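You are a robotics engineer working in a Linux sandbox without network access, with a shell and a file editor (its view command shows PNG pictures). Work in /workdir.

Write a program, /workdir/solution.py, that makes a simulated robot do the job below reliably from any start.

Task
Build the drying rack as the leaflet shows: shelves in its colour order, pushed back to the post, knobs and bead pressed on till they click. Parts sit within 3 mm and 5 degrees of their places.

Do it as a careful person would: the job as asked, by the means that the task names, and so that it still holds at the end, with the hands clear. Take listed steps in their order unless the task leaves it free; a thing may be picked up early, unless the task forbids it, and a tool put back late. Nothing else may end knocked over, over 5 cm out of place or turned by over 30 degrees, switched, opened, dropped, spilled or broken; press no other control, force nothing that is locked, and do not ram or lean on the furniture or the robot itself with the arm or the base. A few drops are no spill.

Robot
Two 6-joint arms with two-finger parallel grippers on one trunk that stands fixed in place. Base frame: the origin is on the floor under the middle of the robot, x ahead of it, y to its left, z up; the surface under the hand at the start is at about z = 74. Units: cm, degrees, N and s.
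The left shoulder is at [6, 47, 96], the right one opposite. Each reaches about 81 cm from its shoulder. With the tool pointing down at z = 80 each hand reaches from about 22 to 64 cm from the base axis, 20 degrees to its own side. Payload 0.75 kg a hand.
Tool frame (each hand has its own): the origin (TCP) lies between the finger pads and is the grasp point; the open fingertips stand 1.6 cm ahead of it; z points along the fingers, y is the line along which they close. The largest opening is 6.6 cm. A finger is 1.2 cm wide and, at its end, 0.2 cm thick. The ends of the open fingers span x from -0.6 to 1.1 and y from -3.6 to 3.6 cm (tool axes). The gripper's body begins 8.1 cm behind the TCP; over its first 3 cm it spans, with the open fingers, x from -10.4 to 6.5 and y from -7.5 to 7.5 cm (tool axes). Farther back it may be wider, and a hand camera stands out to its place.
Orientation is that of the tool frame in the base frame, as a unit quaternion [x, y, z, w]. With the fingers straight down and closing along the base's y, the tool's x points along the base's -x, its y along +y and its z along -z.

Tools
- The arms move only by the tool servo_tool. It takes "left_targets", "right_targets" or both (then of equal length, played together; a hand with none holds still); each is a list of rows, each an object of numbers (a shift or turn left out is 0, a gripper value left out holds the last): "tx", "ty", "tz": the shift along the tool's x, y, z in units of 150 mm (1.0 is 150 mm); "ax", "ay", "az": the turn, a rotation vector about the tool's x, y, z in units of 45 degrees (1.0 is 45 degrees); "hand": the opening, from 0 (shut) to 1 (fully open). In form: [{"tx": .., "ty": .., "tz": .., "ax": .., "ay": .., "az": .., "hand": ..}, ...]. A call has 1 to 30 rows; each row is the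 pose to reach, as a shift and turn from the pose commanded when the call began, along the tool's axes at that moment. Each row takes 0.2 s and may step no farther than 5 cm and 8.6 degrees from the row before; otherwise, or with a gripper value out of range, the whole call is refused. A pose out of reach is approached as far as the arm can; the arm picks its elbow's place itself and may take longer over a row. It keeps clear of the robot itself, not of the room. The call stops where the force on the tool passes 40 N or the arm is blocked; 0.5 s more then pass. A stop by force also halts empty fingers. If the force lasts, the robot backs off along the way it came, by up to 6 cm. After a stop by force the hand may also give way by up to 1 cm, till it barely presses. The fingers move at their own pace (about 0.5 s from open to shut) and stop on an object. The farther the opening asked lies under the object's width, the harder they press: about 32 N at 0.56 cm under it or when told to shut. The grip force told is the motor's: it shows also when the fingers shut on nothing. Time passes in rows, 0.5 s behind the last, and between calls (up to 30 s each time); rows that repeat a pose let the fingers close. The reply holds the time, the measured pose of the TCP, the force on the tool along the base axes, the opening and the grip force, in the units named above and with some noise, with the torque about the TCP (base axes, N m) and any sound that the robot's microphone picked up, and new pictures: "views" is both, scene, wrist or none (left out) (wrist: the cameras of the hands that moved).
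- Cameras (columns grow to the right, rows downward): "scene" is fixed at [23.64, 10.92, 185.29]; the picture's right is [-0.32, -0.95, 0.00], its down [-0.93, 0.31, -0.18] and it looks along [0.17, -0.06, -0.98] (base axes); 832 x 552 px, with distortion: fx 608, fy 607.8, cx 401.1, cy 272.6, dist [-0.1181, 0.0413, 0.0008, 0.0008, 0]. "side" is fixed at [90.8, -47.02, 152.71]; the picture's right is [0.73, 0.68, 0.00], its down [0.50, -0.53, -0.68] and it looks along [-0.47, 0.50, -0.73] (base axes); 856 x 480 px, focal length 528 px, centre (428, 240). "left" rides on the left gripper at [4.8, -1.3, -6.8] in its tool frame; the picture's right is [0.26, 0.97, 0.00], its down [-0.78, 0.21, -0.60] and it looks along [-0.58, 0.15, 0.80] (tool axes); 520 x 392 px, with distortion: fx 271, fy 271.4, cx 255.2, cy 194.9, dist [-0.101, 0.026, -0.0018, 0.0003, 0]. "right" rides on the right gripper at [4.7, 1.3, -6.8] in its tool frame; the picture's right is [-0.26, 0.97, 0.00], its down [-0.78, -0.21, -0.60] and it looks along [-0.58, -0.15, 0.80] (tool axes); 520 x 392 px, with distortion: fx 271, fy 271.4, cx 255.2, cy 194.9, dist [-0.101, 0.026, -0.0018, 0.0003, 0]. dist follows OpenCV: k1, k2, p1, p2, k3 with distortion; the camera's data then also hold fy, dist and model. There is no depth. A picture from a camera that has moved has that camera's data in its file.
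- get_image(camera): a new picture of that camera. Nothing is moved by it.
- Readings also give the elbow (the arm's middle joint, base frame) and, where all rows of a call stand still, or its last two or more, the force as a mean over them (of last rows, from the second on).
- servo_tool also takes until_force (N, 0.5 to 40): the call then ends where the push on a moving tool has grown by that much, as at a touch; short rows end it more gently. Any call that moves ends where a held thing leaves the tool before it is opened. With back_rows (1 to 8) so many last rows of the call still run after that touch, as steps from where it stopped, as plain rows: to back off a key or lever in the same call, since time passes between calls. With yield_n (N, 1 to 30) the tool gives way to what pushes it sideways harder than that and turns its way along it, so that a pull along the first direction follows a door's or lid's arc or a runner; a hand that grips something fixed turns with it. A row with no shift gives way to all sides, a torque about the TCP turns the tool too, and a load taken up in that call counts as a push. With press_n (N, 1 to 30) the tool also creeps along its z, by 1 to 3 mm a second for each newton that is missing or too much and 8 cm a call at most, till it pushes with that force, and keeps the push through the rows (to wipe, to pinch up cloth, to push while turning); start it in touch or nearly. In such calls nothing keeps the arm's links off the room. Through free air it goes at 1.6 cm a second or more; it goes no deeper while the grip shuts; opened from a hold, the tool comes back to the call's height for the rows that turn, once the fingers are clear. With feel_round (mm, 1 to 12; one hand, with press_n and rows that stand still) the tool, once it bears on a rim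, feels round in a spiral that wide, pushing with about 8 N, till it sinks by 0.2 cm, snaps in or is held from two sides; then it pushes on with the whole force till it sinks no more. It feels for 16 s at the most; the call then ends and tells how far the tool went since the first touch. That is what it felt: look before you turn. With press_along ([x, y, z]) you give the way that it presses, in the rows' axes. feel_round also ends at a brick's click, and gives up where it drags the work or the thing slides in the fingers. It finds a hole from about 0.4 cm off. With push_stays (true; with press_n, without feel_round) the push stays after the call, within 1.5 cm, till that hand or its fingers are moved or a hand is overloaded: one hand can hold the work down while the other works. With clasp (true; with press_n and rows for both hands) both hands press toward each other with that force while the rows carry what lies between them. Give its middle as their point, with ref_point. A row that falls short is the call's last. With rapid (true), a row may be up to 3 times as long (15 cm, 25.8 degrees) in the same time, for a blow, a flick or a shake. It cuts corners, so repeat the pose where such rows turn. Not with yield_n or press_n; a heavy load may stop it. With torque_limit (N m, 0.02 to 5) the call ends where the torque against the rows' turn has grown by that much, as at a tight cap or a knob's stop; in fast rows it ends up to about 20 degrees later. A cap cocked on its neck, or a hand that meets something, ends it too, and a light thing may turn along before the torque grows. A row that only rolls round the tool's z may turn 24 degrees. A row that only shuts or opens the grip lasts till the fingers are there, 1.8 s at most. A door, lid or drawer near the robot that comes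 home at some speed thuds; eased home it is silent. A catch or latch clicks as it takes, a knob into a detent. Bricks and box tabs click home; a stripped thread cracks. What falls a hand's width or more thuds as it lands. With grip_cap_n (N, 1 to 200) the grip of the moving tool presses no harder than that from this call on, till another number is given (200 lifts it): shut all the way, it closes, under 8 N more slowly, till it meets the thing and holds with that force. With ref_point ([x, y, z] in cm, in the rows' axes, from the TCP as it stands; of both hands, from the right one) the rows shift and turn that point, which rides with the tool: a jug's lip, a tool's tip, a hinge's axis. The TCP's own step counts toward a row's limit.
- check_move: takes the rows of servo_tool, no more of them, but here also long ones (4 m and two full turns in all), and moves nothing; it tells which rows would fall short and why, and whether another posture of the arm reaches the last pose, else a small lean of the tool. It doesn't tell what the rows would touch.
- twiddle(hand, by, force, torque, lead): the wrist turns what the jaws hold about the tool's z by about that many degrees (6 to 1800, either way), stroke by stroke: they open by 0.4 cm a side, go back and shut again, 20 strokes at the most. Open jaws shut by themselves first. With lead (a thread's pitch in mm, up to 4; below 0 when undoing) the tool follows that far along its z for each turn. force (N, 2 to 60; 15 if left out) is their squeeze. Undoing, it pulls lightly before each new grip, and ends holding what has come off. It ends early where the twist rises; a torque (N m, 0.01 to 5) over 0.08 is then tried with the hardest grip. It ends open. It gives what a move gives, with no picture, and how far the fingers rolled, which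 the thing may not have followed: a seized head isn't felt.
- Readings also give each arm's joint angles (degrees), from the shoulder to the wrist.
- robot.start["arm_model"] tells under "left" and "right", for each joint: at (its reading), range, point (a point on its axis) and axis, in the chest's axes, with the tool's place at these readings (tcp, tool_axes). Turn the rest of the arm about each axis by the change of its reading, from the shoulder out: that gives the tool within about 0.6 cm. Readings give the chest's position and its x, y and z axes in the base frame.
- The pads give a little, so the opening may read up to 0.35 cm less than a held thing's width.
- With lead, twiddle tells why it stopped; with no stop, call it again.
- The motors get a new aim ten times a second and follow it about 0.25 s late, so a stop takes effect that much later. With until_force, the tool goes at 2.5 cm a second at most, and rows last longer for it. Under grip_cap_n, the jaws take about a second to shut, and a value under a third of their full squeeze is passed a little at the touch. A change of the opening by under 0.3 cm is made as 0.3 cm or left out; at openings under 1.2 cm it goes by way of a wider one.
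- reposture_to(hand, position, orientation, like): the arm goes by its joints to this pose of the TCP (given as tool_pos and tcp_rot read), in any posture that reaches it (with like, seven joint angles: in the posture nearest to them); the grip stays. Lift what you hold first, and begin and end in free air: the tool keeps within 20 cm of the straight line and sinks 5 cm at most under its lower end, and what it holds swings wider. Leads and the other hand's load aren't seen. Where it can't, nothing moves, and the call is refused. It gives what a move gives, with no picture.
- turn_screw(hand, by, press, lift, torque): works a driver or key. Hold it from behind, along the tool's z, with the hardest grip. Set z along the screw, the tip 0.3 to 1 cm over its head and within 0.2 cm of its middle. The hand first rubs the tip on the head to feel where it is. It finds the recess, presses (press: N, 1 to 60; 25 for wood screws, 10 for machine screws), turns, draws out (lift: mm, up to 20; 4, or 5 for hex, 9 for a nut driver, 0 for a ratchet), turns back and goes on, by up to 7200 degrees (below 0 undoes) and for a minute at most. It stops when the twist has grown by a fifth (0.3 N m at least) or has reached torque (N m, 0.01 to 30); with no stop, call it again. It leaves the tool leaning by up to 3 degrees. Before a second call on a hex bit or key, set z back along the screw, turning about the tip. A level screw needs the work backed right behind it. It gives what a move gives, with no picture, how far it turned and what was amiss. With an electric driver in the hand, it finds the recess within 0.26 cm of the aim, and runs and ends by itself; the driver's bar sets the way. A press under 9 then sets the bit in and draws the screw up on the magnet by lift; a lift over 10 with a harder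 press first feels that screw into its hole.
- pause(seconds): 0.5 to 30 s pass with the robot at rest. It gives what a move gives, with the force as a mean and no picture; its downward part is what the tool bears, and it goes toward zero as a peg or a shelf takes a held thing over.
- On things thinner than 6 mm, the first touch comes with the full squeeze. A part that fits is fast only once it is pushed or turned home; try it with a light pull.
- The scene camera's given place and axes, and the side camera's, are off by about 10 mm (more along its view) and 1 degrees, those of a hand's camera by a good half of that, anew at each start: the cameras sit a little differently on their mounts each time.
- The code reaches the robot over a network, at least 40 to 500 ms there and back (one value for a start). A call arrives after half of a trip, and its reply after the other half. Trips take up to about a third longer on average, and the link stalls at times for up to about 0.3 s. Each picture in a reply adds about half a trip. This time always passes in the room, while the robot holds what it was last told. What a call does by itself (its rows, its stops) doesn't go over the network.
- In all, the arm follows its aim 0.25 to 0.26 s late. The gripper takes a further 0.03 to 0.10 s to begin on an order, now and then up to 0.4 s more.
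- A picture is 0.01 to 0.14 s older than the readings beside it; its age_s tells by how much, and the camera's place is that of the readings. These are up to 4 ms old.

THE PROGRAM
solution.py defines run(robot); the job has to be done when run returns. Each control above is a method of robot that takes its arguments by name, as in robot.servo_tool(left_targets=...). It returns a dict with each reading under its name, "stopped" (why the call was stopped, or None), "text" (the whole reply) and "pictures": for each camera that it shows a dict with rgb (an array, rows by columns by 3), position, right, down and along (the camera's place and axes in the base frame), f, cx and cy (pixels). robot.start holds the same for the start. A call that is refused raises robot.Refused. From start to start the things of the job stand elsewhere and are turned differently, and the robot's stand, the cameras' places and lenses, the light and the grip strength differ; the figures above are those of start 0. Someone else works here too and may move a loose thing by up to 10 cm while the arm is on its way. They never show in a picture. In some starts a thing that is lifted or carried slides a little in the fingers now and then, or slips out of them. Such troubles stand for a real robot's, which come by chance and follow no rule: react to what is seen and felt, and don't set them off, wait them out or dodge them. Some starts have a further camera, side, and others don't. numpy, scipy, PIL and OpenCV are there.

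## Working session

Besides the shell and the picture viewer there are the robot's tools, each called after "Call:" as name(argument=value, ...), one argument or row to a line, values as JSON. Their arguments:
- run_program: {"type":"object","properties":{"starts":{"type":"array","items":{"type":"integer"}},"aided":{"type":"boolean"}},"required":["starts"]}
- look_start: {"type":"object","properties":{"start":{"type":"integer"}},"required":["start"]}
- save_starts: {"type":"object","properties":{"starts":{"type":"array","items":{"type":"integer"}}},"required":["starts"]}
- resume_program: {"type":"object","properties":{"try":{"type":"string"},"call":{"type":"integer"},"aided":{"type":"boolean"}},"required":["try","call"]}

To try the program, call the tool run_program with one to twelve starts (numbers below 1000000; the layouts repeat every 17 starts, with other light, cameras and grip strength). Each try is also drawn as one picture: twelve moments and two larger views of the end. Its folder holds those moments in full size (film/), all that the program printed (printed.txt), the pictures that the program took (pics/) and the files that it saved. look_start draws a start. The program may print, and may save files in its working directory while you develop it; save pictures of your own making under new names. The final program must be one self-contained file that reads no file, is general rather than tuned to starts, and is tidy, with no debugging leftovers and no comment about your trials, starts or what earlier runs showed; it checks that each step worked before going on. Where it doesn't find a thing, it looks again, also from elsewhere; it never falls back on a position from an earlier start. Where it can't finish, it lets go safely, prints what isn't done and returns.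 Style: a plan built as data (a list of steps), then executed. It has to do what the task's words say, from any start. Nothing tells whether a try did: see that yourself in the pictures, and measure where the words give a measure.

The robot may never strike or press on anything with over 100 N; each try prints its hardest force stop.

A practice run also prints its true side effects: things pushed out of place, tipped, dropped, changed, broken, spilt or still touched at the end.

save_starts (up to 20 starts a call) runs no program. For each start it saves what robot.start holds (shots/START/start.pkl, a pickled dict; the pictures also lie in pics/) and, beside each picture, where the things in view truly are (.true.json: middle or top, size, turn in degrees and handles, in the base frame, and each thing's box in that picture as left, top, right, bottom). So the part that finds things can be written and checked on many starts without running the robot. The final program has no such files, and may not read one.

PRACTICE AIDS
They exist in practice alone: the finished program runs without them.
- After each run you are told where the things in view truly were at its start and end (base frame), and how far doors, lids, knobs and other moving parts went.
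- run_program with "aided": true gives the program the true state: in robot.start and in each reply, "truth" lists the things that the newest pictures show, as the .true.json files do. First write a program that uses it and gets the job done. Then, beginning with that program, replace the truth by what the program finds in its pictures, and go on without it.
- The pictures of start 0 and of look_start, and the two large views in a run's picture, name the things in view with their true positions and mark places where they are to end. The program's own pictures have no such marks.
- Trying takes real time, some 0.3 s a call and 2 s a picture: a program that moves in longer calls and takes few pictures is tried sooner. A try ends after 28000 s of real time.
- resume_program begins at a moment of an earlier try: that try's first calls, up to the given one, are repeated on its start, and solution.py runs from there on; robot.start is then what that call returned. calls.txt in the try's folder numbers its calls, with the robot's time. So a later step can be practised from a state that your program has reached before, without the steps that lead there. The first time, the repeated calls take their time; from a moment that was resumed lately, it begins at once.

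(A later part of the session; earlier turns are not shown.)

```bash
cd /workdir; cat src/c_hand.py src/d_view.py src/e_parts.py
```

```text
# ---------------------------------------------------------------- the hand

OPEN = 6.6
TIP = 1.6
CAMERA_MOUNT = {
    "left": pose([4.77, -1.27, -6.85], rot(np.array([-31.0, -23.97, 72.43]) * DEG)),
    "right": pose([4.79, 1.18, -6.88], rot(np.array([-25.55, -33.43, 100.75]) * DEG)),
}


def finger_point(way, back, edge, outer=0):
    """A point of a shut finger, so far back from its tip, on its -x (0) or +x (1) edge."""
    x = (-0.11 - 0.365 * back, 0.87 + 0.198 * back)[edge]
    return x, way * (0.102 * back + outer * (0.2 + 0.336 * back)), TIP - back


def finger_shape(way):
    wedge = Solid([finger_point(way, b, e, o) for b in (0, 8) for e in (0, 1) for o in (0, 1)], True)
    knuckle = Solid([(x, way * y, z) for x, z in ((1.6, -2.7), (2.3, -3.3), (2.65, -4.2), (2.65, -7), (0, -7))
                     for y in (0.6, 3.0)], True)
    shape = Shape([], lines=[(finger_point(way, 0.15, 0), finger_point(way, 5, 0)),
                             (finger_point(way, 0.15, 1, 1), finger_point(way, 3, 1, 1))]
                  + [(finger_point(way, 0, 0), finger_point(way, 0, 1))] * 2, blank=[wedge, knuckle])
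    return shape


FINGERS = {way: finger_shape(way) for way in (-1, 1)}


def finger_screens(mount, opening):
    """The fingers as they stand before a hand's camera."""
    return [(FINGERS[way], inv(mount) @ shift(y=way * opening / 2), 0.12) for way in (-1, 1)]


def finger_boxes(opening):
    spans = []
    for near, far in ((0, 0.4), (0.4, 0.9), (0.9, 1.6), (1.6, 2.6), (2.6, 3.8), (3.8, 5.0), (5.0, 7.0), (7.0, 8.8)):
        low, high = {7.0: (-2.8, 2.8), 8.8: (-2.2, 2.0)}.get(far, [finger_point(1, far, edge)[0] for edge in (0, 1)])
        inner, outer = finger_point(1, near, 0)[1], min(finger_point(1, far, 0, 1)[1], 2.9)
        spans += [(low, high, way * (opening / 2 + inner), way * (opening / 2 + outer), TIP - far, TIP - near)
                  for way in (-1, 1)]
    return Boxes.of(*spans)


HAND_BODY = Boxes.join([
    Boxes.of((-2.1, 1.6, -7.6, 7.6, -9.7, -7.0), (1.6, 6.5, -2.4, 2.4, -9.0, -6.6), (-4.2, 1.6, -2.6, 2.6, -13.3, -8.0),
             (-7.5, -4.0, -2.2, 2.2, -13.3, -11.2), (-3.8, 3.8, -3.8, 3.8, -22.5, -13.0), margin=0.4),
    Boxes.of((-2.2, 2.2, -2.2, 2.2, -1.2, 1.2), margin=0.4).at(shift(-8.8, 0, -11.2) @ turn(EY, 25 * DEG))])


def link_boxes(hand, postures):
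    """The upper arm and the forearm in each of the postures."""
    centres, axes = [], []
    for q in postures:
        _, points, directions = chain(hand, q)
        for a, b in ((points[1], points[2]), (points[2], points[3])):
            along = (b - a) / norm(b - a)
            centres.append((a + b) / 2)
            axes.append(np.array([skew(directions[1]) @ along, directions[1], along]).T)
    halves = np.tile([[4.5, 4.5, 18.5], [3.2, 3.5, 17.5]], (len(postures), 1))
    return Boxes(np.array(centres), np.array(axes), halves, np.full(len(centres), 1.0))
# ---------------------------------------------------------------- pictures


def camera_pose(picture):
    R = np.c_[picture["right"], picture["down"], picture["along"]]
    u, _, vt = np.linalg.svd(R)
    return pose(picture["position"], u @ vt)


def sample(image, uv):
    """Bilinear samples of an image at an array of pixel positions."""
    shape = uv.shape[:-1]
    uv = uv.reshape(shape[0], -1, 2).astype(np.float32)
    out = cv2.remap(image, uv, None, cv2.INTER_LINEAR, borderMode=cv2.BORDER_REPLICATE)
    return out.reshape(shape + image.shape[2:])


class View:
    """One picture: its lens, and how well lines at given places fit its edges."""

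    BINS = 8

    def __init__(self, picture):
        self.rgb = np.asarray(picture["rgb"])
        self.size = np.array(self.rgb.shape[1::-1])
        self.focal = np.array([picture["f"], picture.get("fy", picture["f"])])
        self.middle = np.array([picture["cx"], picture["cy"]]) + PIXEL_ORIGIN
        self.dist = np.array(picture.get("dist", np.zeros(5)), float)
        image = cv2.GaussianBlur(self.rgb.astype(np.float32), (0, 0), 0.7)
        self.image = image
        level = cv2.GaussianBlur(image.mean(2), (0, 0), 2.5)[..., None] + 25
        mix = np.array([[1, 1, 1], [2.4, -2.4, 0], [1.1, 1.1, -2.2]], np.float32) / 3
        colour = image @ mix.T
        self.slope = np.dstack([cv2.Scharr(colour, -1, 1, 0) / 32, cv2.Scharr(colour, -1, 0, 1) / 32])
        self.level = level[..., 0]
        self.maps = {}

    def project(self, P):
        """Pixels of points in the camera's frame."""
        k1, k2, p1, p2, k3 = self.dist
        z = np.maximum(P[..., 2], 0.05)
        x, y = P[..., 0] / z, P[..., 1] / z
        r2 = np.minimum(x * x + y * y, 4.0)
        k = 1 + r2 * (k1 + r2 * (k2 + r2 * k3))
        return np.stack([x * k + 2 * p1 * x * y + p2 * (r2 + 2 * x * x),
                         y * k + p1 * (r2 + 2 * y * y) + 2 * p2 * x * y], -1) * self.focal + self.middle

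    def rays(self, uv):
        """Directions in the camera's frame of pixels, scaled to a depth of 1."""
        uv = np.asarray(uv, float)
        P = np.ones(uv.shape[:-1] + (3,))
        P[..., :2] = (uv - self.middle) / self.focal
        for _ in range(8):
            P[..., :2] += (uv - self.project(P)) / self.focal
        return P

    def shows(self, P, border=3):
        uv = self.project(P)
        return (P[..., 2] > 1) & (uv > border).all(-1) & (uv < self.size - 1 - border).all(-1)

    def lines(self, P, tangents, pivot):
        """Pixels and normals of edge points, and how they move as their body is nudged about a pivot."""
        uv = self.project(P)
        D = np.stack([self.project(P + e * 1e-3) - uv for e in np.eye(3)], -1) * 1e3
        along = np.einsum("nij,nj->ni", D, tangents)
        normal = np.c_[-along[:, 1], along[:, 0]] / (np.linalg.norm(along, axis=1)[:, None] + 1e-9)
        J = np.concatenate([D, np.cross((P - pivot)[:, None], D)], 2)
        return uv, normal, J, np.linalg.norm(along, axis=1)

    def edge_map(self, blur):
        """For each direction, how near each pixel is to an edge that runs that way."""
        if blur not in self.maps:
            gx, gy = self.slope[..., :3], self.slope[..., 3:]
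            xx, xy, yy = [np.einsum("ijk,ijk->ij", a, b) for a, b in ((gx, gx), (gx, gy), (gy, gy))]
            size = cv2.sqrt(xx + yy) / self.level
            size = size * size / (size * size + WEAK_EDGE ** 2 * 2)
            angle = cv2.phase(xx - yy, 2 * xy)
            grow = cv2.getStructuringElement(cv2.MORPH_ELLIPSE, (2 * blur - 1, 2 * blur - 1))
            maps = []
            for k in range(self.BINS):
                m = size * np.maximum(np.cos(angle - np.float32(2 * np.pi * k / self.BINS)), 0) ** 2
                maps.append(cv2.GaussianBlur(cv2.dilate(m, grow), (0, 0), blur * 0.6))
            self.maps[blur] = np.array(maps)
        return self.maps[blur]

    def crossings(self, uv, normal, reach):
        """The edges met along each normal: their distances and strengths (0 to 1)."""
        steps = np.arange(-reach - 1, reach + 2)
        tangent = np.c_[normal[:, 1], -normal[:, 0]]
        grid = uv[:, None] + steps[None, :, None] * normal[:, None]
        slope = sum(sample(self.slope, grid + k * tangent[:, None]) for k in (-1.2, 0, 1.2)) / 3
        across = np.linalg.norm(slope[..., :3] * normal[:, None, :1] + slope[..., 3:] * normal[:, None, 1:], axis=2)
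        along = np.linalg.norm(slope[..., :3] * tangent[:, None, :1] + slope[..., 3:] * tangent[:, None, 1:], axis=2)
        a, b, c = across[:, :-2], across[:, 1:-1], across[:, 2:]
        peak = (b > a) & (b >= c)
        place = steps[1:-1] + np.where(peak, 0.5 * (a - c) / np.minimum(a - 2 * b + c, -1e-6), 0)
        size = np.maximum(b - 1.5 * along[:, 1:-1], 0) / sample(self.level, grid[:, 1:-1])
        strength = np.where(peak, size ** 2 / (size ** 2 + WEAK_EDGE ** 2), 0)
        best = np.argsort(-strength, axis=1)[:, :5]
        return np.take_along_axis(place, best, 1), np.take_along_axis(strength, best, 1)


PIXEL_ORIGIN = 0.0
WEAK_EDGE = 0.016


def visible_edges(view, shape, T, screens, spacing=4.0, limit=600):
    """The edge points of a shape at pose T (camera frame) that nothing hides, thinned out evenly.

    screens lists (shape, pose in the camera's frame, margin) of what may stand before it.
    """
    eye = inv(T)[:3, 3]
    points, tangents = shape.outline(eye)
    P = apply(T, points)
    index = np.flatnonzero(view.shows(P))
    if len(index):
        pixels = np.linalg.norm(view.project(P[index] + tangents[index] @ T[:3, :3].T * EDGE_STEP)
                                - view.project(P[index]), axis=1)
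        run = np.cumsum(pixels)
        spacing = max(spacing, run[-1] / (limit * 2.2))
        index = index[np.diff(np.floor(run / spacing), prepend=-1) > 0]
        index = index[~shape.hides(eye, points[index], -0.025)]
    for other, place, margin in screens:
        if len(index):
            back = inv(place)
            index = index[~other.hides(back[:3, 3], apply(back, P[index]), margin)]
    return points[index], tangents[index], index


@dataclass
class Match:
    """A shape fitted to a picture."""
    pose: np.ndarray
    information: np.ndarray
    support: float
    points: np.ndarray
    cost: float


def refine(view, points, tangents, T, prior, weight, widths):
    """Pull edge points onto the picture's edges; weight is the inverse covariance about the prior pose."""
    for width in widths:
        uv, normal, J, _ = view.lines(apply(T, points), tangents @ T[:3, :3].T, T[:3, 3])
        J = np.einsum("ni,nij->nj", normal, J)
        place, strength = view.crossings(uv, normal, int(2.5 * width + 1.5))
        start, d = offset(prior, T), np.zeros(6)
        noise = (0.3 ** 2 + 0.2 * width ** 2) * max(1.0, len(points) / 25)
        for _ in range(4):
            near = strength * np.exp(-0.5 * ((place - (J @ d)[:, None]) / width) ** 2)
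            share = near / (near.sum(1, keepdims=True) + 0.25)
            H = (J * share.sum(1)[:, None]).T @ J / noise
            d = np.linalg.solve(H + weight, J.T @ (share * place).sum(1) / noise - weight @ start)
        T = nudge(T, d)
    d = offset(prior, T)
    return Match(T, H, float(near.max(1).mean()), apply(T, points), float(d @ weight @ d))


def fit_shape(view, shape, prior, cov, screens=(), tries=5):
    """The pose of a shape in the camera's frame that fits the picture best, near a prior pose."""
    points, tangents, _ = visible_edges(view, shape, prior, screens)
    if len(points) < 12:
        return None
    weight = np.linalg.inv(cov)
    starts = search_poses(view, points, tangents, prior, cov, tries)
    found = [refine(view, points, tangents, T, prior, weight, (2.5, 1.6, 1.0)) for T in starts]
    best = max(found, key=lambda m: m.support - 0.004 * m.cost)
    points, tangents, _ = visible_edges(view, shape, best.pose, screens, 3.0)
    if len(points) < 12:
        return None
    return refine(view, points, tangents, best.pose, prior, weight, (1.2, 0.8, 0.8))


def search_poses(view, points, tangents, prior, cov, keep):
    """A random search, ever narrower, for poses whose edges lie on the picture's."""
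    rng = np.random.default_rng(1)
    pick = np.linspace(0, len(points) - 1, min(len(points), 130)).astype(int)
    P, tangents = apply(prior, points[pick]), tangents[pick] @ prior[:3, :3].T
    uv, normal, J, _ = view.lines(P, tangents, prior[:3, 3])
    root = np.linalg.cholesky(cov)
    _, spread, modes = np.linalg.svd(np.einsum("ni,nij->nj", normal, J) @ root / np.sqrt(len(P)), full_matrices=False)
    if spread[0] < 1.2:
        return [prior]
    modes = root @ modes.T
    bins = np.round(np.arctan2(normal[:, 1], normal[:, 0]) / np.pi * view.BINS).astype(int) % view.BINS
    J = (J @ modes).reshape(-1, 6).astype(np.float32)

    def score(z, blur):
        at = uv + (z.astype(np.float32) @ J.T).reshape(len(z), -1, 2)
        u, v = np.clip(np.round(at), 0, view.size - 1).astype(int).transpose(2, 0, 1)
        return view.edge_map(blur)[bins, v, u].mean(1) - 0.004 * (z * z).sum(1)

    def best_apart(z, value, count, apart):
        chosen = []
        for i in np.argsort(-value)[:400]:
            if len(chosen) < count and all(norm((z[i] - c) * spread) > apart for c in chosen):
                chosen.append(z[i])
        return np.array(chosen)

    count = int(np.clip(60 * np.prod(np.maximum(spread / 2.5, 1)), 300, 9000))
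    z = rng.normal(size=(count, 6)) * np.where(spread > 1, 1.3, 0)
    for blur, count, step in ((4, 4 * keep, 2.2), (2, 2 * keep, 1.0)) if spread[0] > 4 else ((2, 2 * keep, 1.0),):
        z = best_apart(z, score(z, blur), count, blur * 0.8)
        for _ in range(3):
            near = z[:, None] + rng.normal(size=(len(z), 30, 6)) * np.minimum(step / spread, 0.6)
            near[:, 0] = z
            z = near[np.arange(len(z)), score(near.reshape(-1, 6), blur).reshape(len(z), -1).argmax(1)]
    return [prior] + [nudge(prior, modes @ c) for c in best_apart(z, score(z, 2), keep, 1.5)]


def find_mount(hand, shots):
    """Where a hand's camera truly sits, from its fingers in pictures given as (view, opening)."""
    nominal = inv(CAMERA_MOUNT[hand])
    lever = np.eye(6)
    lever[:3, 3:] = -skew(nominal[:3, 3])
    cov = lever @ np.diag([0.5, 0.5, 0.6] + [0.35 * DEG] * 3) ** 2 @ lever.T
    weight = np.linalg.inv(cov)
    sets = []
    for view, opening in shots:
        points = np.concatenate([FINGERS[w].points + EY * w * opening / 2 for w in (-1, 1)])
        tangents = np.concatenate([FINGERS[w].tangents for w in (-1, 1)])
        keep = view.shows(apply(nominal, points), 12)
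        sets.append((view, points[keep], tangents[keep]))
    view, points, tangents = sets[0]
    starts = search_poses(view, points, tangents, nominal, cov, 10)
    found = [refine(view, points, tangents, T, nominal, weight, (3, 2, 1.2, 0.8)) for T in starts]

    def worth(m):
        uv, normal, _, _ = view.lines(apply(m.pose, points), tangents @ m.pose[:3, :3].T, m.pose[:3, 3])
        sides = [sample(view.image, (uv + k * normal)[None])[0].max(1) for k in (-3, 3)]
        return m.support - 0.004 * m.cost - np.mean(np.minimum(*sides) > 80)

    best = max(found, key=worth)
    T = best.pose
    for _ in range(2):
        total, pull = weight.copy(), weight @ offset(T, nominal)
        for view, points, tangents in sets:
            m = refine(view, points, tangents, T, T, weight, (1.5, 0.8, 0.8))
            total += m.information
            pull += (m.information + weight) @ offset(T, m.pose)
        T = nudge(T, np.linalg.solve(total, pull))
    return inv(T), best.support
# ------------------------------------------------------------------ the kit
# The rack's frame is that of its base: x to the right, y to the back, z up from the base's top.

TABLE = 74.0
BOARD, BOARD_HALF = 0.6, (15.0, 16.5)
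BASE = (8.8, 7.6, 2.0)
SLOT_X, SLOT_Y, POST_Y = 6.1, -0.8, 5.63
TENON, PANEL_TOP, EAR_HOLE, EAR_TOP = 1.6, 15.0, 18.2, 19.9
PLATE = 0.43
RAILS = [1.28 + 3.5 * level for level in range(4)]
POST = (0.595, 15.0)
POST_DEPTH = 1.8
ROD_HEAD, ROD_LENGTH, ROD_TIP = 1.7, 14.7, 1.0
SHELF_HALF, SHELF_HIGH, TONGUE_END, PEG_Y, PEG_TOP = 5.75, 0.82, -10.32, -8.84, 1.77
KNOB = (1.05, 0.9)
BEAD = (1.1, 1.0)


@dataclass
class Grip:
    """The tool's pose in a thing's frame, the width between the fingers, and how much it is disliked."""
    tool: np.ndarray
    width: float
    cost: float


@dataclass
class Kind:
    """What is known of a sort of thing; turns are the ways in which it is like itself."""
    shape: Shape
    boxes: Boxes
    grips: list = ()
    turns: list = (np.eye(4),)
    rests: list = (np.eye(4),)


def grips(point, across, way, width, tilts, cost=0.0, flips=(1, -1)):
    """Pinches whose fingertips reach a point along a way, tilted about the line between them."""
    found = []
    for tilt in tilts:
        tip = np.array(point, float) - np.multiply(way, 0.49 * abs(math.sin(tilt * DEG)))
        for flip in flips:
            tool = frame(tip, rot(np.multiply(across, tilt * DEG)) @ way, np.multiply(across, flip))
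            found.append(Grip(tool @ shift(-0.38, 0, -TIP), width, cost + (tilt / 45) ** 2))
    return found


SPINS = [turn(EZ, a * DEG) for a in range(0, 360, 15)]
LYING = turn(EX, 90 * DEG)
UPSIDE_DOWN = turn(EX, np.pi)


def base_kind():
    x, y, high = BASE
    a, b, front, back = SLOT_X - 0.483, SLOT_X + 0.483, SLOT_Y - 3.04, SLOT_Y + 3.04
    spans = [(-x, x, -y, front, -high, 0), (-x, x, back, y, -high, 0), (-a, a, front, back, -high, 0),
             (b, x, front, back, -high, 0), (-x, -b, front, back, -high, 0)]
    shape = Shape([box(*s) for s in spans], rims=[((0, POST_Y, 0), EZ, 0.615)])
    walls = [g for side in (-1, 1)
             for g in grips((side * (b + x) / 2, SLOT_Y, -0.85), EX, -EZ, x - b, range(-45, 46, 15))]
    return Kind(shape, Boxes.of((-x, x, -y, y, -high, 0)), walls, rests=[shift(z=high)])


def panel_kind(inward):
    """A side panel whose rails lie toward +x (inward 1) or -x."""
    t, face = PLATE, inward * (PLATE + 0.8)
    ear = Solid([(a * (t - c), b * (1.6 - c), z) for a in (-1, 1) for b in (-1, 1)
                 for c, z in ((0, PANEL_TOP), (0, EAR_TOP - 0.2), (0.18, EAR_TOP))])
    rails = [Solid([(x, y, top - down) for x in (inward * t, face)
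                    for y, down in ((-5.5, 0.7), (-5.5, 0.3), (-4.85, 0), (5.5, 0), (5.5, 0.7))]) for top in RAILS]
    plate, tenon = (-t, t, -5.5, 5.5, 0, PANEL_TOP), (-t, t, -2.98, 2.98, -TENON, 0)
    foot = Solid([(a * (t - c), b * (2.98 - c), z) for a in (-1, 1) for b in (-1, 1)
                  for c, z in ((0, 0), (0, 0.2 - TENON), (0.18, -TENON))])
    shape = Shape([box(*plate), foot, ear] + rails, rims=[((x, 0, EAR_HOLE), EX, 0.58) for x in (-t, t)])
    boxes = Boxes.of(plate, tenon, (-t, t, -1.6, 1.6, PANEL_TOP, EAR_TOP),
                     *[(inward * t, face, -5.5, 5.5, top - 0.7, top) for top in RAILS])
    return Kind(shape, boxes, grips((0, 0, EAR_HOLE - 1.9), EX, -EZ, 2 * t, range(-50, 51, 10)),
                rests=[shift(z=t) @ turn(EY, -inward * 90 * DEG)])


def post_kind():
    r, length = POST
    pinches = [g for deep, cost in ((2.4, 0.0), (1.2, 0.5))
               for g in grips((0, 0, length - deep), EX, -EZ, 2 * r, range(0, 57, 8), cost)]
    return Kind(Shape([drum(r, 0, length, bevel=0.1)]), Boxes.of((-r, r, -r, r, 0, length)), pinches, SPINS,
                [shift(z=r) @ LYING])


def yoke_kind():
    a, b, h = SLOT_X - 0.5, SLOT_X + 0.5, PLATE
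    spans = [(-8, 8, -2.6, -1.64, -h, h), (-8, 8, 1.64, 2.6, -h, h), (-a, a, -1.64, 1.64, -h, h),
             (b, 8, -1.64, 1.64, -h, h), (-8, -b, -1.64, 1.64, -h, h)]
    pinches = [g for x, cost in ((0, 0.0), (4.0, 0.8))
               for g in grips((x, 0, -h - 0.25), EY, -EZ, 5.2, range(-40, 41, 10), cost)]
    return Kind(Shape([box(*s) for s in spans]), Boxes.of((-8, 8, -2.6, 2.6, -h, h)), pinches,
                [np.eye(4), turn(EZ, np.pi), UPSIDE_DOWN, turn(EY, np.pi)], [shift(z=h)])


def rod_kind():
    """The rod lies along z, with the underside of its head at the origin."""
    shape = Shape([drum(1.095, -ROD_HEAD, 0, bevel=0.2), drum(0.495, 0, ROD_LENGTH - ROD_TIP),
                   drum(0.376, ROD_LENGTH - ROD_TIP, ROD_LENGTH, bevel=0.1)])
    boxes = Boxes.of((-1, 1, -1, 1, -ROD_HEAD, 0), (-0.47, 0.47, -0.47, 0.47, 0, ROD_LENGTH))
    return Kind(shape, boxes, grips((0, -0.7, -0.85), EX, -EY, 2.11, range(-40, 11, 10), flips=(1,)), SPINS,
                [shift(z=1.1) @ turn(EX, 92.5 * DEG)])


def shelf_kind():
    w, l, h = 5.555, SHELF_HALF, SHELF_HIGH
    inner = l - 0.94
    back = Solid([(a * (w - dx), l - dy, z) for a in (-1, 1) for z in (0, h)
                  for dx, dy in ((0, 0.94), (0, 0.475), (0.41, 0))])
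    outline = [(1.69, -l)] + [(0.94 + 0.75 * math.cos(a), TONGUE_END + 0.75 - 0.75 * math.sin(a))
                              for a in np.arange(4) * np.pi / 6]
    solids = [box(-w, w, -l, -inner, 0, h), back, box(-w, 0.97 - w, -inner, inner, 0, h),
              box(w - 0.97, w, -inner, inner, 0, h), drum(0.39, h, PEG_TOP, 0, PEG_Y),
              Solid([(a * x, y, z) for x, y in outline for a in (-1, 1) for z in (0, h)])]
    solids += [box(k * 1.71 - 0.54, k * 1.71 + 0.54, -inner, inner, 0, 0.33) for k in range(-2, 3)]
    boxes = Boxes.of((-w, w, -l, l, 0, h), (-1.69, 1.69, TONGUE_END, -l, 0, h),
                     (-0.39, 0.39, PEG_Y - 0.39, PEG_Y + 0.39, h, PEG_TOP))
    pinches = [g for y, cost in ((-8.8, 0.0), (-7.5, 0.1))
               for g in grips((0, y, 0.12), EX, -EZ, 3.38, (-16, -8, 0, 4, 8, 12, 16, 24, 32), cost)]
    return Kind(Shape(solids), boxes, pinches)


def knob_kind():
    """The knob stands along z with its hole below."""
    r, h = KNOB
    pinches = (grips((0, 0, 0.4 - h), EX, -EZ, 2 * r, (0, 10, 20, 30, 40, 48))
               + grips((0, 0, h - 0.4), EX, EZ, 2 * r, (40, 50)))
    return Kind(Shape([drum(r, -h, h, bevel=0.2)]), Boxes.of((-r, r, -r, r, -h, h)), pinches, SPINS,
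                [shift(z=h), shift(z=r) @ LYING, shift(z=h) @ UPSIDE_DOWN])


def bead_kind():
    """The bead's hole opens toward -z."""
    r, h = BEAD
    return Kind(Shape([drum(r, -h, h, bevel=0.2)], rims=[((0, 0, -h), EZ, 0.5)]), Boxes.of((-r, r, -r, r, -h, h)),
                grips((0, -0.42, 0.1), EX, -EY, 2 * r, (-45, 0, 10, 20, 30, 45)), SPINS,
                [shift(z=r) @ LYING, shift(z=h), shift(z=h) @ UPSIDE_DOWN])


def board_kind(side):
    """A board that the kit is laid out on, with the holders of its parts."""
    (w, l), x = BOARD_HALF, -12.5 * side
    span = (-w, w, -l, l, 0, BOARD)
    holders = [(x - 1.6, x + 1.6, 5.2, 14.8, 0, 2.2)] + {
        1: [(10, 13, 5, 8, 0, 2.0), (-0.5, 0.5, 11.3, 14.9, 0, 2.0), (6.5, 7.5, 11.3, 14.9, 0, 2.0)],
        -1: [(-5.2, -4.2, 10.4, 15.2, 0, 1.5), (0.2, 1.2, 10.4, 15.2, 0, 1.5), (-12.4, -10.6, 4.8, 7.4, 0, 0.95)]}[side]
    return Kind(Shape([box(*span)]), Boxes.of(span, *holders))


COLOURS = ("blue", "green", "yellow", "red")
BOARDS = ("left board", "right board")
SHELF_KIND, KNOB_KIND = shelf_kind(), knob_kind()
KINDS = {"base": base_kind(), "left panel": panel_kind(1), "right panel": panel_kind(-1), "post": post_kind(),
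         "yoke": yoke_kind(), "rod": rod_kind(), "bead": bead_kind(),
         "left board": board_kind(1), "right board": board_kind(-1),
         **{c + " shelf": SHELF_KIND for c in COLOURS}, **{c + " knob": KNOB_KIND for c in COLOURS}}
```

```bash
cd /workdir; cat src/f_belief.py src/g_space.py src/h_arms.py
```

```text
# ------------------------------------------------------------ what is where


def spread(cm, degrees):
    """Covariance of a pose from its standard deviations, each one number or three."""
    return np.diag(np.r_[np.ones(3) * cm, np.ones(3) * degrees * DEG] ** 2)


def twice(R):
    return np.kron(np.eye(2), R)


def lever(arm):
    """How the nudge of a frame shows at a point that rides with it, so far from its origin."""
    L = np.eye(6)
    L[:3, 3:] = -skew(arm)
    return L


class Belief:
    """A Kalman filter over the errors of both arms and the poses of cameras and things.

    Each camera and thing is a frame whose pose is kept relative to its parent: the room (None),
    a hand or another thing.
    """

    JOINT_ERRORS = np.array([1.0, 1.3, 1.5, 1.8, 2.0, 1.8, 0.4]) * DEG
    BUILD_ERRORS = np.r_[[0.1] * 3, [0.3 * DEG] * 2, [0.2] * 3]
    DRIFT = np.r_[[0.06] * 3, [0.17 * DEG] * 3]

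    def __init__(self):
        self.cov = np.zeros((0, 0))
        self.slots, self.local, self.parent, self.errors, self.joints = {}, {}, {}, {}, {}
        for hand in SIDE:
            sigma = np.r_[self.JOINT_ERRORS, self.BUILD_ERRORS, self.DRIFT]
            self.errors[hand] = np.zeros(len(sigma))
            self.reserve(hand, np.diag(sigma ** 2))

    def reserve(self, name, cov):
        if name not in self.slots:
            self.slots[name] = slice(len(self.cov), len(self.cov) + len(cov))
            self.cov = np.pad(self.cov, (0, len(cov)))
        slot = self.slots[name]
        self.cov[slot], self.cov[:, slot] = 0, 0
        self.cov[slot, slot] = cov

    def put(self, name, T, cov, parent=None):
        self.reserve(name, cov)
        self.local[name], self.parent[name] = T, parent

    def loosen(self, name, cov):
        """Allow for the thing having moved; cov is along its parent's axes."""
        self.cov[self.slots[name], self.slots[name]] += cov

    def arm_moved(self, hand, q):
        """Take new joint readings; what the model of the errors leaves out fades with the way gone."""
        if hand in self.joints:
            kept = math.exp(-(norm((q - self.joints[hand]) * [1.5, 1.5, 1, 0.6, 0.8, 0.5]) / 0.9))
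            stop = self.slots[hand].stop
            drift = slice(stop - 6, stop)
            self.errors[hand][-6:] *= kept
            self.cov[drift] *= kept
            self.cov[:, drift] *= kept
            self.cov[drift, drift] += np.diag(self.DRIFT ** 2) * (1 - kept * kept)
        self.joints[hand] = q

    def error_terms(self, hand, q):
        """How the errors turn the joints, and how the rest of them nudge the tool."""
        by_joint = np.c_[np.eye(6), np.eye(6)[2] * (math.sin(q[1] + q[2]) * 2 - 1.5)]
        T, rest = forward(hand, q), np.zeros((6, 14))
        rest[:3, :3], rest[3:, 3:5], rest[:3, 5:8], rest[:, 8:] = T[:3, :3], T[:3, :2], np.eye(3), np.eye(6)
        return by_joint, rest

    def reading_for(self, hand, T, near):
        """The joint readings at which the tool truly is at T, or None if it cannot get there."""
        by_joint, rest = self.error_terms(hand, near)
        errors = self.errors[hand]
        q = inverse(hand, nudge(T, -rest @ errors[7:]), near)
        return None if q is None else q - by_joint @ errors[:7]

    def world(self, name):
        """The pose of a frame in the room, and its change with each number of the filter."""
        J = np.zeros((6, len(self.cov)))
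        if name is None:
            return np.eye(4), J
        if name in SIDE:
            by_joint, rest = self.error_terms(name, self.joints[name])
            q = self.joints[name] + by_joint @ self.errors[name][:7]
            J[:, self.slots[name]] = np.c_[jacobian(name, q) @ by_joint, rest]
            return nudge(forward(name, q), rest @ self.errors[name][7:]), J
        P, J = self.world(self.parent[name])
        T = P @ self.local[name]
        J = lever(T[:3, 3] - P[:3, 3]) @ J
        J[:, self.slots[name]] += twice(P[:3, :3])
        return T, J

    def relative(self, origin, name):
        (A, JA), (B, JB) = self.world(origin), self.world(name)
        return inv(A) @ B, twice(A[:3, :3].T) @ (JB - lever(B[:3, 3] - A[:3, 3]) @ JA)

    def pose(self, name, origin=None):
        return self.relative(origin, name)[0]

    def doubt(self, name, origin=None):
        J = self.relative(origin, name)[1]
        return J @ self.cov @ J.T

    def attach(self, name, parent):
        """From now on the thing rides with another parent."""
        T, J = self.relative(parent, name)
        change = np.eye(len(self.cov))
        change[self.slots[name]] = J
        self.cov = change @ self.cov @ change.T
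        self.local[name], self.parent[name] = T, parent

    def learn(self, origin, name, information, pull):
        """Take a measurement of a relative pose: pull is its information times its offset from the belief."""
        J = self.relative(origin, name)[1]
        gain = self.cov @ J.T @ np.linalg.inv(np.eye(6) + information @ J @ self.cov @ J.T)
        self.cov -= gain @ information @ J @ self.cov
        self.cov = (self.cov + self.cov.T) / 2
        change = gain @ pull
        for key, slot in self.slots.items():
            if key in SIDE:
                self.errors[key] += change[slot]
            else:
                self.local[key] = nudge(self.local[key], change[slot])

    def assume(self, origin, name, T, cov):
        """Take it that the thing lies at T, as nearly as cov tells."""
        information = np.linalg.inv(cov)
        self.learn(origin, name, information, information @ offset(self.pose(name, origin), T))

    def rides(self, name, other):
        """Whether the frame is the other one or rides with it."""
        return name == other or (name in self.parent and self.rides(self.parent[name], other))

    def holder(self, name):
        """The hand that the thing rides with, if any."""
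        return next((hand for hand in SIDE if self.rides(name, hand)), None)
# ------------------------------------------------------- room for the arms

PLATFORM = 83.6
FURNITURE = Boxes.join([Boxes.of((18, 110, -90, 90, 60, TABLE)),
                        Boxes.of((-40, 18, -75, 75, 60, PLATFORM), margin=0.5),
                        Boxes.of((-22, -8, -6, 6, 83, 190), margin=1.0)])
POSTURE_LOW = np.array([-120, -70, 22, -168, 10, -171]) * DEG
POSTURE_HIGH = np.array([120, 67, 168, 168, 120, 171]) * DEG
SAFE_GAP = 2.0


def posture(hand, T, near=None):
    """Joint angles for a tool pose, if they keep well within the joints' ranges."""
    q = inverse(hand, T, near)
    return q if q is not None and (q > POSTURE_LOW).all() and (q < POSTURE_HIGH).all() else None


def strain(q):
    """How awkward a posture is: nearly stretched, near a limit or with the wrist nearly straight."""
    slack = np.minimum(q - POSTURE_LOW, POSTURE_HIGH - q) / (np.array([20, 12, 28, 60, 25, 15]) * DEG)
    return float(np.sum(np.maximum(1 - slack, 0) ** 2 * [1, 1, 3, 1, 2, 1.5]) + 0.15 * q[3] ** 2)


def line_postures(hand, poses, near=None):
    """The postures for tool poses that follow one another, or None if one cannot be had."""
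    found = []
    for T in poses:
        near = posture(hand, T, near)
        if near is None:
            return None
        found.append(near)
    return found


def arm_boxes(hand, q, opening):
    T = forward(hand, q)
    return Boxes.join([finger_boxes(opening).at(T), HAND_BODY.at(T), link_boxes(hand, [q])])


class Space:
    """What one arm has to keep clear of.

    The fingers may touch the things in touch; load is what rides with the tool, as boxes in its frame.
    """

    def __init__(self, hand, opening, obstacles, touch=(), load=None):
        self.hand, self.fingers, self.load = hand, finger_boxes(opening), load
        self.obstacles = Boxes.join(obstacles)
        self.all = Boxes.join([self.obstacles, *touch])

    def room(self, postures):
        """For each posture, how much room is left."""
        poses = np.array([forward(self.hand, q) for q in postures])
        sets = [(self.fingers.at(poses), self.obstacles), (HAND_BODY.at(poses), self.all),
                (link_boxes(self.hand, postures), self.all)]
        if self.load is not None:
            sets.append((self.load.at(poses), self.all))
        return np.min([boxes.room(others).reshape(len(poses), -1).min(1) for boxes, others in sets], axis=0)

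    def allows(self, poses, gap=0.0, near=None):
        postures = line_postures(self.hand, poses, near)
        return postures is not None and self.room(postures).min() >= gap

    def route(self, start, goal):
        """Postures from start to goal, such that the straight joint moves between them are clear."""
        rng = np.random.default_rng(0)
        nodes = [start, goal] + [q for end in (start, goal) for q in self.ways_out(end)]
        ends = np.minimum(self.room([start, goal]), SAFE_GAP) - 0.15

        def clear(i, j):
            size = joint_way(nodes[i], nodes[j])
            t = np.linspace(0, 1, int(size / 2.0) + 3)
            need = np.full(len(t), SAFE_GAP)
            for node, way in ((i, t), (j, 1 - t)):
                if node < 2:
                    need = np.minimum(need, ends[node] + 0.12 * size * way)
            return (self.room([nodes[i] + (nodes[j] - nodes[i]) * k for k in t]) >= need).all()

        for _ in range(4):
            nodes[2:] = [q for q, room in zip(nodes[2:], self.room(nodes[2:])) if room >= SAFE_GAP]
            path = shortest_path(nodes, lambda a, b: joint_way(a, b) + 8, clear)
            if path:
                return path
            for _ in range(16):
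                q = start + (goal - start) * rng.uniform() + rng.normal(size=6) * [0.4, 0.3, 0.3, 0.3, 0.3, 0.5]
                nodes.append(np.clip(q - [0, 0.3, 0, 0, 0, 0], POSTURE_LOW, POSTURE_HIGH))
        return None

    def ways_out(self, q):
        """Postures above, behind and nearer to the shoulder than the given one."""
        T = forward(self.hand, q)
        inward = unit((shoulder(self.hand) - T[:3, 3]) * [1, 1, 0])
        steps = [EZ * 4, EZ * 10, EZ * 18 + inward * 5, -T[:3, 2] * 6, inward * 8 + EZ * 3, inward * 16 + EZ * 12]
        found = [posture(self.hand, moved(T, d), q) for d in steps]
        raised = [np.clip(q + np.array([0, -a, a * b, 0, a * (1 - b), 0]) * DEG, POSTURE_LOW, POSTURE_HIGH)
                  for a, b in ((18, 0), (40, 0.4))]
        return [p for p in found if p is not None] + raised


def joint_way(a, b):
    """About how far the hand goes between two postures."""
    return norm((a - b) * [50, 50, 42, 22, 24, 15])


def shortest_path(nodes, length, clear):
    """The shortest chain of nodes from the first to the second whose links are clear, tested as needed."""
    lengths = np.array([[length(a, b) for a in nodes] for b in nodes])
    tested = set()
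    while True:
        far, before = dijkstra(lengths, indices=0, return_predecessors=True)
        if not np.isfinite(far[1]):
            return None
        path = [1]
        while path[0]:
            path.insert(0, before[path[0]])
        for i, j in zip(path, path[1:]):
            if (i, j) not in tested:
                tested.add((i, j))
                if not clear(i, j):
                    lengths[i, j] = lengths[j, i] = np.inf
                    break
        else:
            return [nodes[i] for i in path]
# ------------------------------------------------------------ moving the arms

STIFFNESS = np.array([130.0, 210.0, 220.0, 80.0, 120.0, 20.0]) * 100
PLAY = np.array([0.11, 1.05, 0.33, 0.12, 0.14, 0.14]) * DEG
JITTER = np.array([0.06, 0.08, 0.12, 0.11, 0.14, 0.14]) * DEG
LOCK = 1.4 * DEG
FINGERTIP = np.array([0.38, 0, TIP])


class Trouble(Exception):
    """A step did not go as it should; it may be tried again."""


class Lead:
    """How far one arm's command is ahead of its joints.

    Friction holds a joint until the command leads it by its play. Lead and play are learnt from each free move.
    """

    def __init__(self):
        self.now, self.play = np.zeros(6), PLAY.copy()
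        self.cov = np.zeros((6, 2, 2))
        self.cov[:, 1, 1] = (0.2 * PLAY) ** 2
        self.forget()

    def forget(self):
        self.now = np.zeros(6)
        self.cov[:, 0, 0], self.cov[:, 0, 1], self.cov[:, 1, 0] = (0.7 * DEG) ** 2, 0, 0

    def commands(self, q, targets, take_up):
        """The commands that take the joints through the targets, and the way each joint goes last."""
        lead, way, commands = np.clip(self.now, -1.4 * self.play, 1.4 * self.play), np.zeros(6), []
        if all(abs(target[1] - q[1]) < 0.012 * DEG for target in targets):
            lead[1] = np.clip(lead[1], -0.3 * DEG, 0.3 * DEG)
        for target in targets:
            moves = np.abs(target - q) > 0.012 * DEG
            way = np.where(moves, np.sign(target - q), way)
            before, lead = lead, np.where(moves, way * self.play, lead)
            if take_up and abs(lead[1] - before[1]) > 0.8 * DEG:
                commands.append(q + before + 0.85 * (lead - before))
            q = np.where(moves, target, q)
            commands.append(q + lead)
        return commands, way

    def learn(self, way, travel):
        self.cov[:, 0, 0] += (0.02 * DEG) ** 2 + (0.008 * norm(travel)) ** 2
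        self.cov[:, 1, 1] += (min(0.1 * norm(travel), 0.12) * PLAY) ** 2
        for j in np.flatnonzero(way):
            row = np.array([1.0, -way[j]])
            gain = self.cov[j] @ row / (row @ self.cov[j] @ row + JITTER[j] ** 2 * (1 + 20 * norm(travel)))
            change = gain * (way[j] * self.play[j] - self.now[j])
            self.cov[j] -= np.outer(gain, row @ self.cov[j])
            self.now[j] += change[0]
            self.play[j] = np.clip(self.play[j] + change[1], 0.5 * PLAY[j], 1.6 * PLAY[j])


class Arms:
    """Both arms, told where the tool is truly to be."""

    def __init__(self, robot, belief):
        self.robot, self.belief = robot, belief
        self.lead = {hand: Lead() for hand in SIDE}
        self.opening = {}
        self.read(robot.start)

    def read(self, reply):
        self.reply = reply
        for hand in SIDE:
            self.read_tool(hand, tool_of(reply, hand), joints_of(reply, hand))
            self.opening[hand] = reply[hand + "_grip_width"]
        return reply

    def read_tool(self, hand, T, rough):
        q = inverse(hand, T, rough)
        q = rough if q is None or np.abs(q - rough).max() > 1.5 * DEG else q
        if hand in self.belief.joints:
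            self.lead[hand].now -= q - self.belief.joints[hand]
        self.belief.arm_moved(hand, q)

    def tool(self, hand):
        return self.belief.pose(hand)

    def posture(self, hand):
        q = inverse(hand, self.tool(hand), self.belief.joints[hand])
        return self.belief.joints[hand] if q is None else q

    def play(self, targets, openings=None, free=True, hold=1):
        """Take the joints of one or both arms through target readings in one call, then hold for some rows."""
        arguments, rapid, ways = {}, False, {}
        before = dict(self.belief.joints)
        for hand, path in targets.items():
            lead = self.lead[hand]
            commands, ways[hand] = lead.commands(before[hand], path, len(targets) == 1 and len(path) < 14)
            commands += commands[-1:] * hold
            poses = [forward(hand, q) for q in [before[hand] + lead.now] + commands]
            rapid |= any(cm > 4.9 or angle > 8.4 * DEG for cm, angle in map(gap, poses, poses[1:]))
            steps = [inv(poses[0]) @ T for T in poses[1:]]
            rows = [dict(zip(("tx", "ty", "tz", "ax", "ay", "az"), map(float, np.r_[D[:3, 3] / 15, w / (45 * DEG)])))
                    for D, w in zip(steps, unwrapped_turns(steps))]
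            if openings and openings.get(hand) is not None:
                rows[0]["hand"] = float(np.clip(openings[hand] / OPEN, 0, 1))
            arguments[hand + "_targets"] = rows
            lead.now = commands[-1] - before[hand]
        if rapid:
            arguments["rapid"] = True
        try:
            reply = self.read(self.robot.servo_tool(**arguments))
        except self.robot.Refused as refusal:
            for hand in targets:
                self.lead[hand].forget()
            raise Trouble("the move was refused: %s" % refusal) from refusal
        for hand in targets:
            if reply["stopped"] or any(key.startswith(hand) and "reach" in key for key in reply):
                self.lead[hand].forget()
            elif free:
                self.lead[hand].learn(ways[hand], np.abs(self.belief.joints[hand] - before[hand]))
        if reply["stopped"]:
            raise Trouble("the move was stopped: " + str(reply["stopped"]))
        return reply

    def reading(self, hand, T, near):
        q = self.belief.reading_for(hand, T, near)
        if q is None or (q < JOINT_LOW).any() or (q > JOINT_HIGH).any():
            raise Trouble("out of the %s arm's reach" % hand)
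        return q

    def readings(self, hand, poses, point=None):
        """The joint readings for tool poses.

        If only a point of the tool has to be exact, the tool rather leans a little than stir the stiff shoulder.
        """
        found = [self.belief.joints[hand]]
        for T in poses:
            found.append(self.reading(hand, T, found[-1]))
        turns = [found[0][1] - q[1] for q in found[1:]]
        if point is not None and np.abs(turns).max() < LOCK:
            for q, T, back in zip(found[1:], poses, turns):
                J = np.diag([1, 1, 1, 4, 4, 4]) @ lever(T[:3, :3] @ point) @ jacobian(hand, q)
                q += np.insert(np.linalg.lstsq(np.delete(J, 1, 1), -J[:, 1] * back, rcond=None)[0], 1, back)
        return found[1:]

    def follow(self, hand, postures, opening=None, pace=1.0):
        """Go through postures by straight joint moves, easing into and out of each."""
        path = []
        for a, b in zip(postures, postures[1:]):
            poses = [forward(hand, a + (b - a) * k) for k in np.linspace(0, 1, 7)]
            cm, angle = 6 * np.max(list(map(gap, poses, poses[1:])), axis=0)
            count = int(max(cm / 5.0, angle / (11 * DEG), np.abs(b - a).max() / (12 * DEG)) / pace) + 2
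            t = np.arange(1, count + 1) / count
            path += [a + (b - a) * k for k in t - 0.08 * np.sin(2 * np.pi * t)]
        path = [self.reading(hand, forward(hand, q), q) for q in path]
        self.run(hand, path, opening, hold=2)

    def run(self, hand, path, opening=None, free=True, hold=1):
        """Play target readings, in as many calls as they need."""
        parts = np.array_split(np.array(path), (len(path) - 1) // 27 + 1)
        for k, part in enumerate(parts):
            last = k == len(parts) - 1
            self.play({hand: list(part)}, {hand: opening}, free and last, hold * last)

    def line(self, hand, goal, step=2.0, opening=None, free=True, point=None):
        """Take the tool straight to a pose, so many cm a row."""
        start = self.tool(hand)
        cm, angle = gap(start, goal)
        count = int(max(cm / step, angle / (6 * DEG))) + 1
        poses = [blend(start, goal, (k + 1) / count) for k in range(count)]
        self.run(hand, self.readings(hand, poses, point), opening, free)

    def miss(self, hand, goal, point):
        """How far a point that rides with the tool is from where it would be at the goal."""
        return apply(goal, point) - apply(self.tool(hand), point)

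    def settle(self, hand, goal, point, way, within, tries=3):
        """Correct the tool in free air until a point that rides with it lies on a line along a way."""
        for _ in range(tries):
            miss = self.miss(hand, goal, point)
            if norm(miss - 0.75 * way * (way @ miss)) < within:
                break
            self.line(hand, moved(goal, way * min(0.1, max(0.0, -way @ miss))), point=point)

    def pressing(self, hand, goal, point, force):
        """Target readings with which a point of the tool presses with a force once the tool is at the goal."""
        q = self.readings(hand, [goal], point)[0]
        arm = goal[:3, :3] @ np.asarray(point, float)
        return q + jacobian(hand, q).T @ np.r_[force, np.cross(arm, force)] / STIFFNESS

    def grip(self, hand, opening):
        """Open or shut the fingers, and tell where they have stopped."""
        row = {"hand": float(np.clip(opening / OPEN, 0, 1))}
        self.read(self.robot.servo_tool(**{hand + "_targets": [row]}))
        return self.opening[hand]


def unwrapped_turns(steps):
    """Rotation vectors of the steps, each as near as may be to the one before."""
    last = np.zeros(3)
    for D in steps:
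        w = rotvec(D[:3, :3])
        other = w * (1 - 2 * np.pi / max(norm(w), 1e-9))
        last = w if norm(w - last) <= norm(other - last) else other
        yield last
```

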